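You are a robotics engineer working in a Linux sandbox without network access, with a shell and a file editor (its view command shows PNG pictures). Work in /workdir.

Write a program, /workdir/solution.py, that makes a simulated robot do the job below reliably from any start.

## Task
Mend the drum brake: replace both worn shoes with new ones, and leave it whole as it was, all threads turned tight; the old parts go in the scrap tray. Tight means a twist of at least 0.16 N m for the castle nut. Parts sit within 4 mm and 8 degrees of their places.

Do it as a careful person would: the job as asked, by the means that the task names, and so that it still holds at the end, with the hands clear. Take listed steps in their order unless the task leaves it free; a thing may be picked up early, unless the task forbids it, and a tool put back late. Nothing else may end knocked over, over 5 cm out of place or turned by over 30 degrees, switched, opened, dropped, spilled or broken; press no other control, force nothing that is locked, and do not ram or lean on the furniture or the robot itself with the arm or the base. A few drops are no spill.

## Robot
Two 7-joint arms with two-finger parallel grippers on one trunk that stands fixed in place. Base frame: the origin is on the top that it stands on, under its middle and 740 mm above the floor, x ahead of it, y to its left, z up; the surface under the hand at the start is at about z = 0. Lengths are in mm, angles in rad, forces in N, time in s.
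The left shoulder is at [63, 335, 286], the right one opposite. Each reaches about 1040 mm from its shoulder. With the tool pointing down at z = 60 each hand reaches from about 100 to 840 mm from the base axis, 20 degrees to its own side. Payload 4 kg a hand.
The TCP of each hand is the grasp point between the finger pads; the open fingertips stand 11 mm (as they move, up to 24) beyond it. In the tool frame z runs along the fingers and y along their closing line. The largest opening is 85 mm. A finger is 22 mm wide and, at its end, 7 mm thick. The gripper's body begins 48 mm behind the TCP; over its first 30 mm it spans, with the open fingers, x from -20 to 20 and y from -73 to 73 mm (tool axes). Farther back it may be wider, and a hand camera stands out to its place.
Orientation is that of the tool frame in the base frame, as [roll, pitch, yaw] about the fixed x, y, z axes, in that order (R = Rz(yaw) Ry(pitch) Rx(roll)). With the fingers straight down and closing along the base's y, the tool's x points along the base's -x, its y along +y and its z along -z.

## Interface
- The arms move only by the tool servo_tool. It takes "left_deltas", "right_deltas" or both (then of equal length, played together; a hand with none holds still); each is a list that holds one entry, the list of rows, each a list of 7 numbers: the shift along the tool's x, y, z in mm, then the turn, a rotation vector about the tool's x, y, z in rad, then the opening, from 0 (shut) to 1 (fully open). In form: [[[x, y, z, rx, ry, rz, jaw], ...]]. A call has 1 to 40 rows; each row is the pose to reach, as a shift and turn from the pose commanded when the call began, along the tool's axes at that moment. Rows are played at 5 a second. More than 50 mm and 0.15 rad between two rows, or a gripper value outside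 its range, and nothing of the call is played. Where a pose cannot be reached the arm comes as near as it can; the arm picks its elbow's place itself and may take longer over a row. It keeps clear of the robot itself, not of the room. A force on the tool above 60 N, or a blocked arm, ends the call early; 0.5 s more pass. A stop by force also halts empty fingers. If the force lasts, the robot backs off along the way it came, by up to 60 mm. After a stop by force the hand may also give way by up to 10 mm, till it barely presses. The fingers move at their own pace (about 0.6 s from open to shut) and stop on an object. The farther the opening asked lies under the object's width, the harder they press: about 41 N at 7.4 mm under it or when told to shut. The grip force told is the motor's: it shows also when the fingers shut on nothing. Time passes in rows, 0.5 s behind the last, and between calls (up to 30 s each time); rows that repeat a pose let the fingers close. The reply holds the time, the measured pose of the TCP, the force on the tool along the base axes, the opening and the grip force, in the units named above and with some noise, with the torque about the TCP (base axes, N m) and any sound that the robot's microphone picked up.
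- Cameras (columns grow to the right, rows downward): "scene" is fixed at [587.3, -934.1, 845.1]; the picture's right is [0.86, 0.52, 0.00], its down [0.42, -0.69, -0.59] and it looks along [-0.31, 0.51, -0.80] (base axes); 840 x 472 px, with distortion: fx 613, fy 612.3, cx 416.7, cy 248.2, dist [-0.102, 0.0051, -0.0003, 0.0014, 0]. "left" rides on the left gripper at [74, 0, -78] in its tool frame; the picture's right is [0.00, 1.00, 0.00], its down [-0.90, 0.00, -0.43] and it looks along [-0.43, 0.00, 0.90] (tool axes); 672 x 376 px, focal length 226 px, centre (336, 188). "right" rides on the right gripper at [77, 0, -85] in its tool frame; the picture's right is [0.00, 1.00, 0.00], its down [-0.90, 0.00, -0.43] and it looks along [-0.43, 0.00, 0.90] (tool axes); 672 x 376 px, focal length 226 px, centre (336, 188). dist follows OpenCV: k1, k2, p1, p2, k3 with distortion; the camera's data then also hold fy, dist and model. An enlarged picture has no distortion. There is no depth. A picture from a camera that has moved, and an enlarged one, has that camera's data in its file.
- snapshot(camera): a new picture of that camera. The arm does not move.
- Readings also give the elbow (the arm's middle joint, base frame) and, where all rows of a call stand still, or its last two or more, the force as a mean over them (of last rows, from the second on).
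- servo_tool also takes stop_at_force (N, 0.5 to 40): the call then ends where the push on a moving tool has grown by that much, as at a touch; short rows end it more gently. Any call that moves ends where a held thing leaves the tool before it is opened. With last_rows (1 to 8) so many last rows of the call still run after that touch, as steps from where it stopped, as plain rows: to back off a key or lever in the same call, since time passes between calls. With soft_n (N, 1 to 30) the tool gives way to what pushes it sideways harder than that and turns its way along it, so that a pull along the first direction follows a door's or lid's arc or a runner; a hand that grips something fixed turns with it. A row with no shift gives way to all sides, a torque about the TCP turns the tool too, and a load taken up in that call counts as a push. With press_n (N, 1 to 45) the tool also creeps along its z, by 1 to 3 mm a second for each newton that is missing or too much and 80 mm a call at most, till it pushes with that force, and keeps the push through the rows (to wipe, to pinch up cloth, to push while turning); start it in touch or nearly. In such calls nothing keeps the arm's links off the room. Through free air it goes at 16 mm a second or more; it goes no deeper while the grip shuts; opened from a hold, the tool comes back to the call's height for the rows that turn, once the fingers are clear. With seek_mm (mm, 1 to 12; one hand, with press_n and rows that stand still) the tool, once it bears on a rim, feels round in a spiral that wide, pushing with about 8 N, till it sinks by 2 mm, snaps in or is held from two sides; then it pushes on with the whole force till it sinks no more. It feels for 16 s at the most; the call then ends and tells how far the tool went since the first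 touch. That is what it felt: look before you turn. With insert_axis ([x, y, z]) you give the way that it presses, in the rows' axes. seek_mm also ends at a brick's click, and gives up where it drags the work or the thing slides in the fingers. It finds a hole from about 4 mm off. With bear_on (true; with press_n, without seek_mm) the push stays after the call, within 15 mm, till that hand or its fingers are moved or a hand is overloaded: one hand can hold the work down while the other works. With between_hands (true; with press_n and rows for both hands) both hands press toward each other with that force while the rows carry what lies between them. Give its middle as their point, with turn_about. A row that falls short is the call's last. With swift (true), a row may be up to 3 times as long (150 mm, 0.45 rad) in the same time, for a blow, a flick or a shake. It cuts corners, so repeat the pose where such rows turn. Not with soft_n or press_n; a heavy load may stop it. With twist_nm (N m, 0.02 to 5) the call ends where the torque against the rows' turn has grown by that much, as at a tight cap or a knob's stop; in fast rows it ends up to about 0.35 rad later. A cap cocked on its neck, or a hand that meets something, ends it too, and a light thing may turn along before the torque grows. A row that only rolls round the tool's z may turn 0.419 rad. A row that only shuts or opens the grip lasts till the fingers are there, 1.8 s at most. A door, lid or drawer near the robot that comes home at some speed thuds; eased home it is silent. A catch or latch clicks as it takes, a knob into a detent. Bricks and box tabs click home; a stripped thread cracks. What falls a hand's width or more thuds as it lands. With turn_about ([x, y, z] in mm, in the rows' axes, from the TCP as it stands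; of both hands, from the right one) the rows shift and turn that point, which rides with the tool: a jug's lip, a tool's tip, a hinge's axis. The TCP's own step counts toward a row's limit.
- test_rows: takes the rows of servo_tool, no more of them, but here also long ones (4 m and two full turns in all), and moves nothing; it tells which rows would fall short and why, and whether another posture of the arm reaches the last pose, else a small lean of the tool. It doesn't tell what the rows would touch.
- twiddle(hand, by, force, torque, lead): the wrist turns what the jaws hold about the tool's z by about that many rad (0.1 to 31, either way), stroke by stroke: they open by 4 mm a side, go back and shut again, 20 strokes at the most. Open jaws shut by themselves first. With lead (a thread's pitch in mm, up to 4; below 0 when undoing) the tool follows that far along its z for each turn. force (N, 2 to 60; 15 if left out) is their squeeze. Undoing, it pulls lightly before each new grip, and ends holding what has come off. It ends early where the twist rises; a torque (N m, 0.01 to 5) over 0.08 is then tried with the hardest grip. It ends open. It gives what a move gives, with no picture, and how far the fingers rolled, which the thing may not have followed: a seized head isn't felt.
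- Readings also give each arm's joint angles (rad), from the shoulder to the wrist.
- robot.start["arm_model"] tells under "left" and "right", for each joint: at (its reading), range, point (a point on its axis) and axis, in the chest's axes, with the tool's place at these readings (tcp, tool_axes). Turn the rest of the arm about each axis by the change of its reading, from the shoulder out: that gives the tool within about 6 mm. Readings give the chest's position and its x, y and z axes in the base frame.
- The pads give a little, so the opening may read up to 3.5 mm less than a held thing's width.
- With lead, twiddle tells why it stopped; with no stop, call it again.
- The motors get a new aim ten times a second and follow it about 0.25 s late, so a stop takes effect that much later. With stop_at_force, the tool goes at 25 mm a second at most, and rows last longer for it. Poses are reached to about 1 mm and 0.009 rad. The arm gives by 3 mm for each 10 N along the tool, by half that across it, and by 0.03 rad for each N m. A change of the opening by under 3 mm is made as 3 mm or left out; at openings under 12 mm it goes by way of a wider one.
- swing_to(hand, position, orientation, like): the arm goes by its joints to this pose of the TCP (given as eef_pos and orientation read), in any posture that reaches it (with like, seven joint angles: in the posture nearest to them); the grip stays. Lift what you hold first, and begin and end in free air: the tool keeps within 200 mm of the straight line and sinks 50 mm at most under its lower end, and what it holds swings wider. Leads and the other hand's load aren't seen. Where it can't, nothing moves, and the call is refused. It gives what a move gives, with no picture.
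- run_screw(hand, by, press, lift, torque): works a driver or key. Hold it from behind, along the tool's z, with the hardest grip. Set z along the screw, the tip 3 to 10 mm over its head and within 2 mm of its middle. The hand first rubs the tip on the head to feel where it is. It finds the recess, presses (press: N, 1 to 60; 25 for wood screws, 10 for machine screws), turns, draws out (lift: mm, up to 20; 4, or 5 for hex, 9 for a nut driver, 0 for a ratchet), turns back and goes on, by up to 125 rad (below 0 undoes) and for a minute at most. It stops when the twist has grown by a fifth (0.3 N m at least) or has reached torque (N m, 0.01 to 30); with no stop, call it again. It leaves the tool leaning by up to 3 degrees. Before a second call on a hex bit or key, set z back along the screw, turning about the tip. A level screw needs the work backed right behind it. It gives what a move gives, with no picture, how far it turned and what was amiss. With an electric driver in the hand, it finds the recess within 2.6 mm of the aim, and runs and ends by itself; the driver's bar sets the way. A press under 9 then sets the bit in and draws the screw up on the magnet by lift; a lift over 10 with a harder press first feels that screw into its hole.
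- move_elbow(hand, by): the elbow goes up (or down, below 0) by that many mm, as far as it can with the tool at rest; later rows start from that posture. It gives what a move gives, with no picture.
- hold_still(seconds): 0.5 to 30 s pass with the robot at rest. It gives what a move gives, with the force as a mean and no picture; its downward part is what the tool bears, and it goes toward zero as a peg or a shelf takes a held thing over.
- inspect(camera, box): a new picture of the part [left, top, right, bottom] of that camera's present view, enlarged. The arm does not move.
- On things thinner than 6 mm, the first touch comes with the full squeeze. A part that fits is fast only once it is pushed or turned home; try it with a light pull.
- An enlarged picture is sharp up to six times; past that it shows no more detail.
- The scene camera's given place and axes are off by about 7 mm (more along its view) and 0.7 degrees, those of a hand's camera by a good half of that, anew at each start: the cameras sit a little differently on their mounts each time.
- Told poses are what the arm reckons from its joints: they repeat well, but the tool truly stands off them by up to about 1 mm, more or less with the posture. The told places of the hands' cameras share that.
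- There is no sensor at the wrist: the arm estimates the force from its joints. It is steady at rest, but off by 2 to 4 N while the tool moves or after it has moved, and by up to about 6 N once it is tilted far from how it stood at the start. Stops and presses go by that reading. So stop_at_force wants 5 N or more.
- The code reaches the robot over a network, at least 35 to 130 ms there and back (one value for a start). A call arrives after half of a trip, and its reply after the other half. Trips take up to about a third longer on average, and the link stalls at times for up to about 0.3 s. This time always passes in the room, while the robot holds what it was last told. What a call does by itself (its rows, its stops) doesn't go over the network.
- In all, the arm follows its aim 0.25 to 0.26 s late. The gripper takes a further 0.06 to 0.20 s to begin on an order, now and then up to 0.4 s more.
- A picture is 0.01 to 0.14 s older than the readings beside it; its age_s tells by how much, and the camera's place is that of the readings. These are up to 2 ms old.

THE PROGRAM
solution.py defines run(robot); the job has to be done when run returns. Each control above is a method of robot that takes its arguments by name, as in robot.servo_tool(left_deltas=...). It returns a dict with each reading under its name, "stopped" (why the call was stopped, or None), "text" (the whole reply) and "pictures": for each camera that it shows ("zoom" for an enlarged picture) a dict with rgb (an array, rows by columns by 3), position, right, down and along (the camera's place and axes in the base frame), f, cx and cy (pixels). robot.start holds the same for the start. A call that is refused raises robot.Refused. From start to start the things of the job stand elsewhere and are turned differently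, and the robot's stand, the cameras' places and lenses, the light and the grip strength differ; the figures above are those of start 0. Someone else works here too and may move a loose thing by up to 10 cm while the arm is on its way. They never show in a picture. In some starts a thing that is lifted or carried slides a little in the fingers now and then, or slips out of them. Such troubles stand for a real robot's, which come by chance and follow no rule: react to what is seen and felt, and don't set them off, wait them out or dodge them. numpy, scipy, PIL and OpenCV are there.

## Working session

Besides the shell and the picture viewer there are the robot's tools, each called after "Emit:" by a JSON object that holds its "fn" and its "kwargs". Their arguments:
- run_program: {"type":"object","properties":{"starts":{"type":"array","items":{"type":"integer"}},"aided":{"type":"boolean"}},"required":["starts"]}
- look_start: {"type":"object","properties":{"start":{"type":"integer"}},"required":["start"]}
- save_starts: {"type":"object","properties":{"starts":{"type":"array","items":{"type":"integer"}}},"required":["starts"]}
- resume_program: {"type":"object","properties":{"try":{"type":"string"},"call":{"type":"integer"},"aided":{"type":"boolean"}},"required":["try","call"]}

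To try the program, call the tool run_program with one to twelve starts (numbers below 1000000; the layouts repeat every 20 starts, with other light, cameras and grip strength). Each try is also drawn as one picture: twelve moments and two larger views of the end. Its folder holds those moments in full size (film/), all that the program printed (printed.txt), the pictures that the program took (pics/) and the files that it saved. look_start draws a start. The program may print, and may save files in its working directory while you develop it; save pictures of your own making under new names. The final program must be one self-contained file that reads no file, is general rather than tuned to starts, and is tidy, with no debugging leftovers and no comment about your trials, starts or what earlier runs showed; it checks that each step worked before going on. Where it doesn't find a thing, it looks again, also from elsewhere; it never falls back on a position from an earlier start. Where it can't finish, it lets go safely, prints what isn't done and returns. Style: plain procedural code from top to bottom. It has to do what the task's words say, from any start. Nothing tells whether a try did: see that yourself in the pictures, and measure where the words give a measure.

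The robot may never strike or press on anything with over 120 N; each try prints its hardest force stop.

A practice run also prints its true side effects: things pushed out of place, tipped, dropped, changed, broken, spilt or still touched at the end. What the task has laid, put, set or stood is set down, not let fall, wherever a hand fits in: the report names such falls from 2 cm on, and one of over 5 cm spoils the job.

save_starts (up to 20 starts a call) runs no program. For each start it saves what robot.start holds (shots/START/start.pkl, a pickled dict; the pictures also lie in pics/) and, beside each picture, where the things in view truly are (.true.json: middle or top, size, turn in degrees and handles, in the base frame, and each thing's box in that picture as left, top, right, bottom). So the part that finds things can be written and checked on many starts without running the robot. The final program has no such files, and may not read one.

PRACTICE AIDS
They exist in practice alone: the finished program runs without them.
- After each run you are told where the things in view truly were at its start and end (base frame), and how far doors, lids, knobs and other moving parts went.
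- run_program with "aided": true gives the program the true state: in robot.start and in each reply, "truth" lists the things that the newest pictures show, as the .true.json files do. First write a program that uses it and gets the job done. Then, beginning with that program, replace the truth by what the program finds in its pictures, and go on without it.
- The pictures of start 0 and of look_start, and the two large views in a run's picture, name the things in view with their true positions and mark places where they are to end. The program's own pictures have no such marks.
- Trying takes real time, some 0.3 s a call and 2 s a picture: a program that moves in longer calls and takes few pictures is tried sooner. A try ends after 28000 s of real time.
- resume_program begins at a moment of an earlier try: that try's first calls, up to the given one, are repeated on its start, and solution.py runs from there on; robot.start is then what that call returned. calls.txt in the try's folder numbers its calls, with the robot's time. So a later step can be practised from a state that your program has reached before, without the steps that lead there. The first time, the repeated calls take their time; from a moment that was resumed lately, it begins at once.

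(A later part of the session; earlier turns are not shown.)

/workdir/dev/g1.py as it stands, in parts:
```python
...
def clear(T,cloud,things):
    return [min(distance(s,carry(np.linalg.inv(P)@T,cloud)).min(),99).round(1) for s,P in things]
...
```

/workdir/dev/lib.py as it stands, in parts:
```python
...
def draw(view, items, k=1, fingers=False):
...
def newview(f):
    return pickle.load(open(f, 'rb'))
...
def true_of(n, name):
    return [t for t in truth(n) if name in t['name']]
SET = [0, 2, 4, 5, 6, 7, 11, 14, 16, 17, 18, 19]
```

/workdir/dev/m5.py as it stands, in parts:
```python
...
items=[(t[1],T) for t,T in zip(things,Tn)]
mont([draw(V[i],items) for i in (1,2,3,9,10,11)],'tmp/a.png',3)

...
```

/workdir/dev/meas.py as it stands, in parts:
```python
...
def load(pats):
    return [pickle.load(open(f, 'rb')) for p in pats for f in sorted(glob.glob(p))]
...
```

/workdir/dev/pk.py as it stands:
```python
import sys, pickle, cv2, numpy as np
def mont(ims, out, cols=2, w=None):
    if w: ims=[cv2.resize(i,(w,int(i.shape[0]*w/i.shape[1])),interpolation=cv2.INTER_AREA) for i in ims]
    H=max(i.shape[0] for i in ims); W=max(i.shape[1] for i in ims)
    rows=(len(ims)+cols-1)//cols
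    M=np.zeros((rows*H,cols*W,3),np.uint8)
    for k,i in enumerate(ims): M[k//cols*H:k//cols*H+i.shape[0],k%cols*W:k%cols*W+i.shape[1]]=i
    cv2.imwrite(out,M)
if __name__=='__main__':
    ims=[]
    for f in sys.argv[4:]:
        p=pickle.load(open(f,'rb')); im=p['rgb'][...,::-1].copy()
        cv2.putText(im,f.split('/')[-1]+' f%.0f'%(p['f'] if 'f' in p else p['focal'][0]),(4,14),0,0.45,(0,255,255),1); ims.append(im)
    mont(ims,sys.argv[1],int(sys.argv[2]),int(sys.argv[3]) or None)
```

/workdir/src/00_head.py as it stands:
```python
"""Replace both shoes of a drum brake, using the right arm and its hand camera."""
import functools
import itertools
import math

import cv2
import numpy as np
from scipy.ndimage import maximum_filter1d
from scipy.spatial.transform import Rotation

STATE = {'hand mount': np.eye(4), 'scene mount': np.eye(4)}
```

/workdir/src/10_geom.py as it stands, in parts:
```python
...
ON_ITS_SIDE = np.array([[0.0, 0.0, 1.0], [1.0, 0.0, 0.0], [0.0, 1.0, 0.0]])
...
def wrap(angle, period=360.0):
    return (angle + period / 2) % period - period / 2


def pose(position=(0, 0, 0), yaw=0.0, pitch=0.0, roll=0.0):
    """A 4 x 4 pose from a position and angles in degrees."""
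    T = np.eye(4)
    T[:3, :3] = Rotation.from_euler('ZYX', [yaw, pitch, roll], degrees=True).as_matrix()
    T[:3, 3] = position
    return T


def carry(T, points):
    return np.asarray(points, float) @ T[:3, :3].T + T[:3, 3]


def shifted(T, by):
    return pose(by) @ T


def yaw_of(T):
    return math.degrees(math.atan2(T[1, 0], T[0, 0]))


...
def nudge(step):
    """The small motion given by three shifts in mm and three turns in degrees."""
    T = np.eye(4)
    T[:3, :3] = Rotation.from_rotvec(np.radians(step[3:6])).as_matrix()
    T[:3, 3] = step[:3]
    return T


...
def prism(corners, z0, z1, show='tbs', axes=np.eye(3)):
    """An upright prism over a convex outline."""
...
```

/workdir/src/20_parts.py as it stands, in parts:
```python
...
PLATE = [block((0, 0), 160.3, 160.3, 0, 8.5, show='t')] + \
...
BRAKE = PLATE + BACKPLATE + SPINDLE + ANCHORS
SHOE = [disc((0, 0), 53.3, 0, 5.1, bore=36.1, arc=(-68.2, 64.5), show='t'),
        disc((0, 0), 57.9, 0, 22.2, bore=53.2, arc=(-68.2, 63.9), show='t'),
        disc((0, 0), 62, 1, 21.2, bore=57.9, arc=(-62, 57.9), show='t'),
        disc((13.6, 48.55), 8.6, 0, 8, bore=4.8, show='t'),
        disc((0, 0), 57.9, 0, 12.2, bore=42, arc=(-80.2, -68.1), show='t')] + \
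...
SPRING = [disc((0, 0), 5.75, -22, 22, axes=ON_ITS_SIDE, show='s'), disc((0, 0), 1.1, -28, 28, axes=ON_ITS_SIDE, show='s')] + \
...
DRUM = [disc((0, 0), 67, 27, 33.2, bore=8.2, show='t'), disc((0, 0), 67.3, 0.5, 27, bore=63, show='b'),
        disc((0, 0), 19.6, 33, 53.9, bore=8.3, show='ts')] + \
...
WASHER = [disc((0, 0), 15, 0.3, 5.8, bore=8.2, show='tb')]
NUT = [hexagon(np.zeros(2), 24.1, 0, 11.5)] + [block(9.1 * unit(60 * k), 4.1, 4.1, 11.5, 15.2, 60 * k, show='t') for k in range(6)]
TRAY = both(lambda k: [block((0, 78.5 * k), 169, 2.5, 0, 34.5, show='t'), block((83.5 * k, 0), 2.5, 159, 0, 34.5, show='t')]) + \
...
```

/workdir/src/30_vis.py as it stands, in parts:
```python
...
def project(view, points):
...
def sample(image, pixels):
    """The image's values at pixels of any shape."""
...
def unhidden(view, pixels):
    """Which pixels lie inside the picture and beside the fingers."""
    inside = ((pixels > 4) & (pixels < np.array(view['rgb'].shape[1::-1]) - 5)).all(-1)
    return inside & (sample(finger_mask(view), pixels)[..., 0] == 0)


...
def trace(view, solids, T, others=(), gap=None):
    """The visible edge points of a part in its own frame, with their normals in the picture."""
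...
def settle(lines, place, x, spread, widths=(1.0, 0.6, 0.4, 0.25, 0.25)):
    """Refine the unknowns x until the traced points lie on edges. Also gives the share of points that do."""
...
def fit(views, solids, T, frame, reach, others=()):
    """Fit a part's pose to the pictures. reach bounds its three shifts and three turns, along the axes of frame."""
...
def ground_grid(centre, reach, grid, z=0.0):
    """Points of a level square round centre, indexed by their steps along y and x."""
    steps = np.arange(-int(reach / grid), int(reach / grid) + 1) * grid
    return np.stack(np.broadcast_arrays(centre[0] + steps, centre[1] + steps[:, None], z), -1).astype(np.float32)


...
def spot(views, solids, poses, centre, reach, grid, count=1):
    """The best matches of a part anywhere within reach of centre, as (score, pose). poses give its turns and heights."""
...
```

```bash
cd /workdir && python3 - <<'E'
s=open('src/20_parts.py').read().rstrip('\n')+"""
LEAFLET = [prism([(-96, 0), (91, 265), (96, 261), (96, 0)], -210, 210, show='tbs', axes=ON_ITS_SIDE)]
SHAPES = dict(brake=BRAKE, shoe=SHOE, spring=SPRING, drum=DRUM, washer=WASHER, nut=NUT, tray=TRAY, leaflet=LEAFLET)
STACK = dict(drum=47.0, washer=101.0, nut=107.0)


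def kind(name):
    return name.split()[-1]


def shape(name):
    return SHAPES[kind(name)]


def others(name=None):
    \"\"\"The shapes and poses of all known things but one.\"\"\"
    return [(shape(other), T) for other, T in WORLD.items() if other != name]


"""
open('src/20_parts.py','w').write(s)
s=open('src/00_head.py').read().rstrip('\n')+"\nWORLD = {}\n\n\n"
open('src/00_head.py','w').write(s)
E
cat > src/50_survey.py <<'E'
# ---------------------------------------------------------------- the first look round

CLOSED_BRAKE = PLATE + [dict(s, z=(s['z'][0] + STACK['drum'], s['z'][1] + STACK['drum'])) for s in DRUM[:3]]


def turns(period, step, z=0.0):
    return [pose((0, 0, z), yaw) for yaw in np.arange(0, period, step)]


def calibrate(views, T):
    """Find how the hand camera sits on its mount, and the brake with its drum, washer and nut. Gives the fit's quality."""
    seen = [fit([view], CLOSED_BRAKE, T, T, (14, 14, 12, 0, 0, 3))[0] for view in views]
    A = np.vstack([np.hstack([-view['told'][:3, :3], np.eye(3, 2)]) for view in views])
    misses, weights = np.concatenate([U[:3, 3] - T[:3, 3] for U in seen]), np.ones(len(A))
    for _ in range(6):
        x = np.linalg.lstsq(A * weights[:, None], misses * weights, rcond=None)[0]
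        weights = 1 / np.hypot(1.5, misses - A @ x)
    STATE['hand mount'] = STATE['hand mount'] @ pose(x[:3])
    WORLD['brake'] = shifted(T, (*x[3:], 0)) @ pose(yaw=np.median([yaw_of(np.linalg.inv(T) @ U) for U in seen]))
    for name, z in STACK.items():
        WORLD[name] = WORLD['brake'] @ pose((0, 0, z))
    names = ['brake', *STACK]
    for widths in ((2, 1.3, 0.8, 0.5), (0.6, 0.4, 0.25, 0.25)):
        for name, half in (('drum', 38), ('nut', 32)):
            WORLD[name] = fit(views, shape(name), WORLD[name], WORLD[name], (0, 0, 0, 0, 0, half), others(name))[0]
        mount, brake = STATE['hand mount'], WORLD['brake']
        lines = [dict(trace(view, shape(name), WORLD[name], others(name)), pose=np.linalg.inv(brake) @ WORLD[name])
                 for view in views for name in names]

        def place(x):
            STATE['hand mount'] = mount @ nudge(x[:6])
            return [project(line['view'], carry(brake @ pose(x[6:9], x[9]) @ line['pose'], line['points'])) for line in lines]

        x, share = settle(lines, place, np.zeros(10), np.array([3, 3, 3, 0.6, 0.6, 0.6, 3, 3, 0.03, 2]), widths)
        place(x)
        for name in names:
            WORLD[name] = brake @ pose(x[6:9], x[9]) @ np.linalg.inv(brake) @ WORLD[name]
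    return share


E
cat > dev/t3.py <<'E'
from lib import *
for n in SET:
    WORLD.clear(); STATE['hand mount']=np.eye(4)
    V=list(views(f'016_start{n}/').values()) if 0 else [newview(f) for f in sorted(glob.glob(f'runs/016_start{n}/v*.pkl'))]
    C=np.array(true_of(n,'drum')[0]['centre'])
    t=time.time()
    sc,T=spot(V[:1],CLOSED_BRAKE,turns(90,3),V[0]['tool'][:3,3],60,2)[0]
    q=calibrate(V,T); M=STATE['hand mount']
    print(n,'%.2f q %.2f'%(sc,q),(WORLD['brake'][:3,3]-C*[1,1,0]).round(2),[round(yaw_of(WORLD[k]),1) for k in ('brake','drum','nut')],M[:3,3].round(1),Rotation.from_matrix(M[:3,:3]).as_rotvec(degrees=True).round(2),'%.1fs'%(time.time()-t))
    pickle.dump((dict(WORLD),M),open(f'tmp/cal{n}.pkl','wb'))
    t=time.time(); out=[]
    m=spot(V[:4],SHOE,turns(360,5),WORLD['brake'][:3,3],420,2,4)
    for sc,T in m:
        c=carry(T,(33.2,0.7,14)); k=min(true_of(n,'new'),key=lambda t:np.linalg.norm(c-t['centre']))
        out.append('%.2f e%.0f a%.0f'%(sc,np.linalg.norm(c-k['centre']),wrap(yaw_of(T)-k['yaw'])))
    print('    shoes',out,'%.1fs'%(time.time()-t)); t=time.time()
    m=spot(V[:4],TRAY,turns(180,3),WORLD['brake'][:3,3],450,3,2); k=true_of(n,'tray')[0]
    print('    tray',['%.2f e%.0f a%.0f'%(sc,np.linalg.norm(T[:2,3]-k.get('top',k.get('centre'))[:2]),wrap(yaw_of(T)-k['yaw'],180)) for sc,T in m],'%.1fs'%(time.time()-t))
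E
python3 dev/t3.py
```

```text
0 0.56 q 0.81 [-0.1   0.05  0.  ] [45.7, 27.6, 15.7] [-0.   1.1  9.2] [-0.04  0.06 -0.72] 4.6s
    shoes ['0.45 e2 a3', '0.45 e2 a-1', '0.30 e257 a-96', '0.29 e441 a-117'] 3.1s
    tray ['0.70 e4 a0', '0.43 e292 a-90'] 0.6s
2 0.65 q 0.82 [ 0.18 -0.07  0.  ] [45.9, 27.8, 15.9] [1.1 0.4 4.2] [ 0.33  0.14 -0.98] 4.9s
    shoes ['0.52 e3 a-1', '0.45 e3 a0', '0.32 e298 a159', '0.30 e319 a-145'] 3.0s
    tray ['0.70 e7 a0', '0.40 e293 a-90'] 0.6s
4 0.61 q 0.71 [ 1.48 -0.38  0.  ] [45.3, 27.3, 38.4] [-6.4  2.   3.3] [-0.49  0.14 -0.51] 5.9s
    shoes ['0.51 e2 a2', '0.45 e3 a1', '0.30 e420 a-93', '0.29 e479 a-28'] 3.0s
    tray ['0.71 e4 a0', '0.44 e294 a-90'] 0.5s
5 0.58 q 0.71 [ 0.38 -0.04  0.  ] [45.5, 27.4, 44.3] [ 2.9  1.  -0.1] [-0.54  0.27 -0.49] 4.0s
    shoes ['0.41 e10 a14', '0.32 e168 a17', '0.31 e409 a164', '0.29 e451 a-121'] 2.6s
    tray ['0.73 e6 a0', '0.43 e294 a-87'] 0.5s
6 0.62 q 0.79 [-0.26  0.26  0.  ] [45.9, 27.8, 16.2] [ 1.4  0.2 -4.3] [ 0.36  0.22 -0.76] 4.2s
    shoes ['0.45 e2 a-1', '0.41 e3 a4', '0.30 e611 a104', '0.30 e374 a74'] 2.9s
    tray ['0.72 e7 a0', '0.42 e293 a-87'] 0.6s
7 0.63 q 0.72 [ 0.35 -0.13  0.  ] [45.2, 27.3, 37.1] [-3.9 -2.8  0.2] [ 0.05  0.23 -0.34] 5.3s
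    shoes ['0.54 e0 a0', '0.47 e2 a-1', '0.30 e302 a105', '0.29 e357 a-165'] 3.4s
    tray ['0.72 e3 a0', '0.42 e294 a-90'] 0.7s
11 0.58 q 0.82 [0.13 0.42 0.  ] [46.1, 28.0, 16.3] [-1.1 -2.6  6.9] [ 0.21  0.38 -0.88] 4.9s
    shoes ['0.53 e4 a1', '0.38 e11 a-1', '0.31 e500 a51', '0.30 e288 a41'] 3.0s
    tray ['0.70 e6 a0', '0.41 e294 a-87'] 0.6s
14 0.60 q 0.75 [-0.58 -0.15 -0.  ] [45.7, 27.6, 15.5] [-3.9  4.   7.2] [-0.45  0.53 -0.59] 5.4s
    shoes ['0.50 e3 a4', '0.41 e14 a21', '0.31 e309 a94', '0.31 e281 a66'] 2.9s
    tray ['0.72 e7 a0', '0.42 e292 a-90'] 0.5s
16 0.60 q 0.73 [ 0.89 -0.36  0.  ] [46.0, 28.1, 43.3] [-1.9  2.  -4.8] [-0.54  0.52 -0.83] 4.6s
    shoes ['0.56 e5 a2', '0.52 e2 a3', '0.29 e229 a123', '0.28 e287 a8'] 3.2s
    tray ['0.73 e7 a0', '0.43 e295 a-87'] 0.6s
17 0.59 q 0.76 [-1.29  0.48  0.  ] [46.3, 28.2, 16.5] [-4.1  1.6  7.2] [ 0.29  0.09 -1.55] 4.9s
    shoes ['0.62 e5 a1', '0.46 e1 a0', '0.31 e226 a-34', '0.29 e379 a125'] 3.2s
    tray ['0.72 e9 a0', '0.42 e293 a-87'] 0.5s
18 0.61 q 0.72 [-0.28  0.32 -0.  ] [45.9, 27.7, 39.5] [-4.2 -3.7  3.7] [-0.19  0.18 -1.09] 4.9s
    shoes ['0.50 e2 a2', '0.47 e3 a-1', '0.32 e248 a84', '0.30 e280 a-103'] 3.2s
    tray ['0.72 e4 a0', '0.39 e291 a-87'] 0.6s
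19 0.66 q 0.74 [0.02 0.08 0.  ] [46.0, 28.0, 47.1] [-3.9  0.2 -3.2] [ 0.08  0.35 -1.02] 4.2s
    shoes ['0.58 e2 a1', '0.42 e5 a0', '0.29 e419 a81', '0.29 e366 a11'] 2.8s
    tray ['0.70 e7 a0', '0.43 e294 a-90'] 0.5s
```

```bash
cd /workdir && cat > dev/t4.py <<'E'
from lib import *
ims=[]
for n in SET:
    W,M=pickle.load(open(f'tmp/cal{n}.pkl','rb')); WORLD.clear(); WORLD.update(W); STATE['hand mount']=M
    V=[newview(f) for f in sorted(glob.glob(f'runs/016_start{n}/v*.pkl'))][:4]
    G=ground_grid(WORLD['brake'][:3,3],480,2)
    st=[]
    for v in V:
        px=project(v,G); im=sample(v['rgb'],px).astype(float); im[~unhidden(v,px)]=np.nan; st.append(im)
    import warnings; warnings.simplefilter('ignore')
    im=np.nan_to_num(np.nanmedian(st,0)).astype(np.uint8)[::-1,:,::-1].copy(); cv2.putText(im,str(n),(5,20),0,0.7,(0,255,255),2); ims.append(im)
    k=true_of(n,'leaflet')[0]; T=pose((*k['centre'][:2],0),k['yaw'])@pose(yaw=90)
    if n in (4,11,14,19):
        L=[prism([(-96, 0), (91, 265), (96, 261), (96, 0)], -210, 210, show='tbs', axes=ON_ITS_SIDE)]
        T=pose((*k['centre'][:2],0),k['yaw'])
        S=globals().setdefault('S2',[]); S+= [draw(V[i],[(L,T)],fingers=True) for i in (0,1,3)]
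mont(ims,'tmp/a.png',4); mont(S2,'tmp/b.png',3)
E
python3 dev/t4.py
```

```text
(no output)
```

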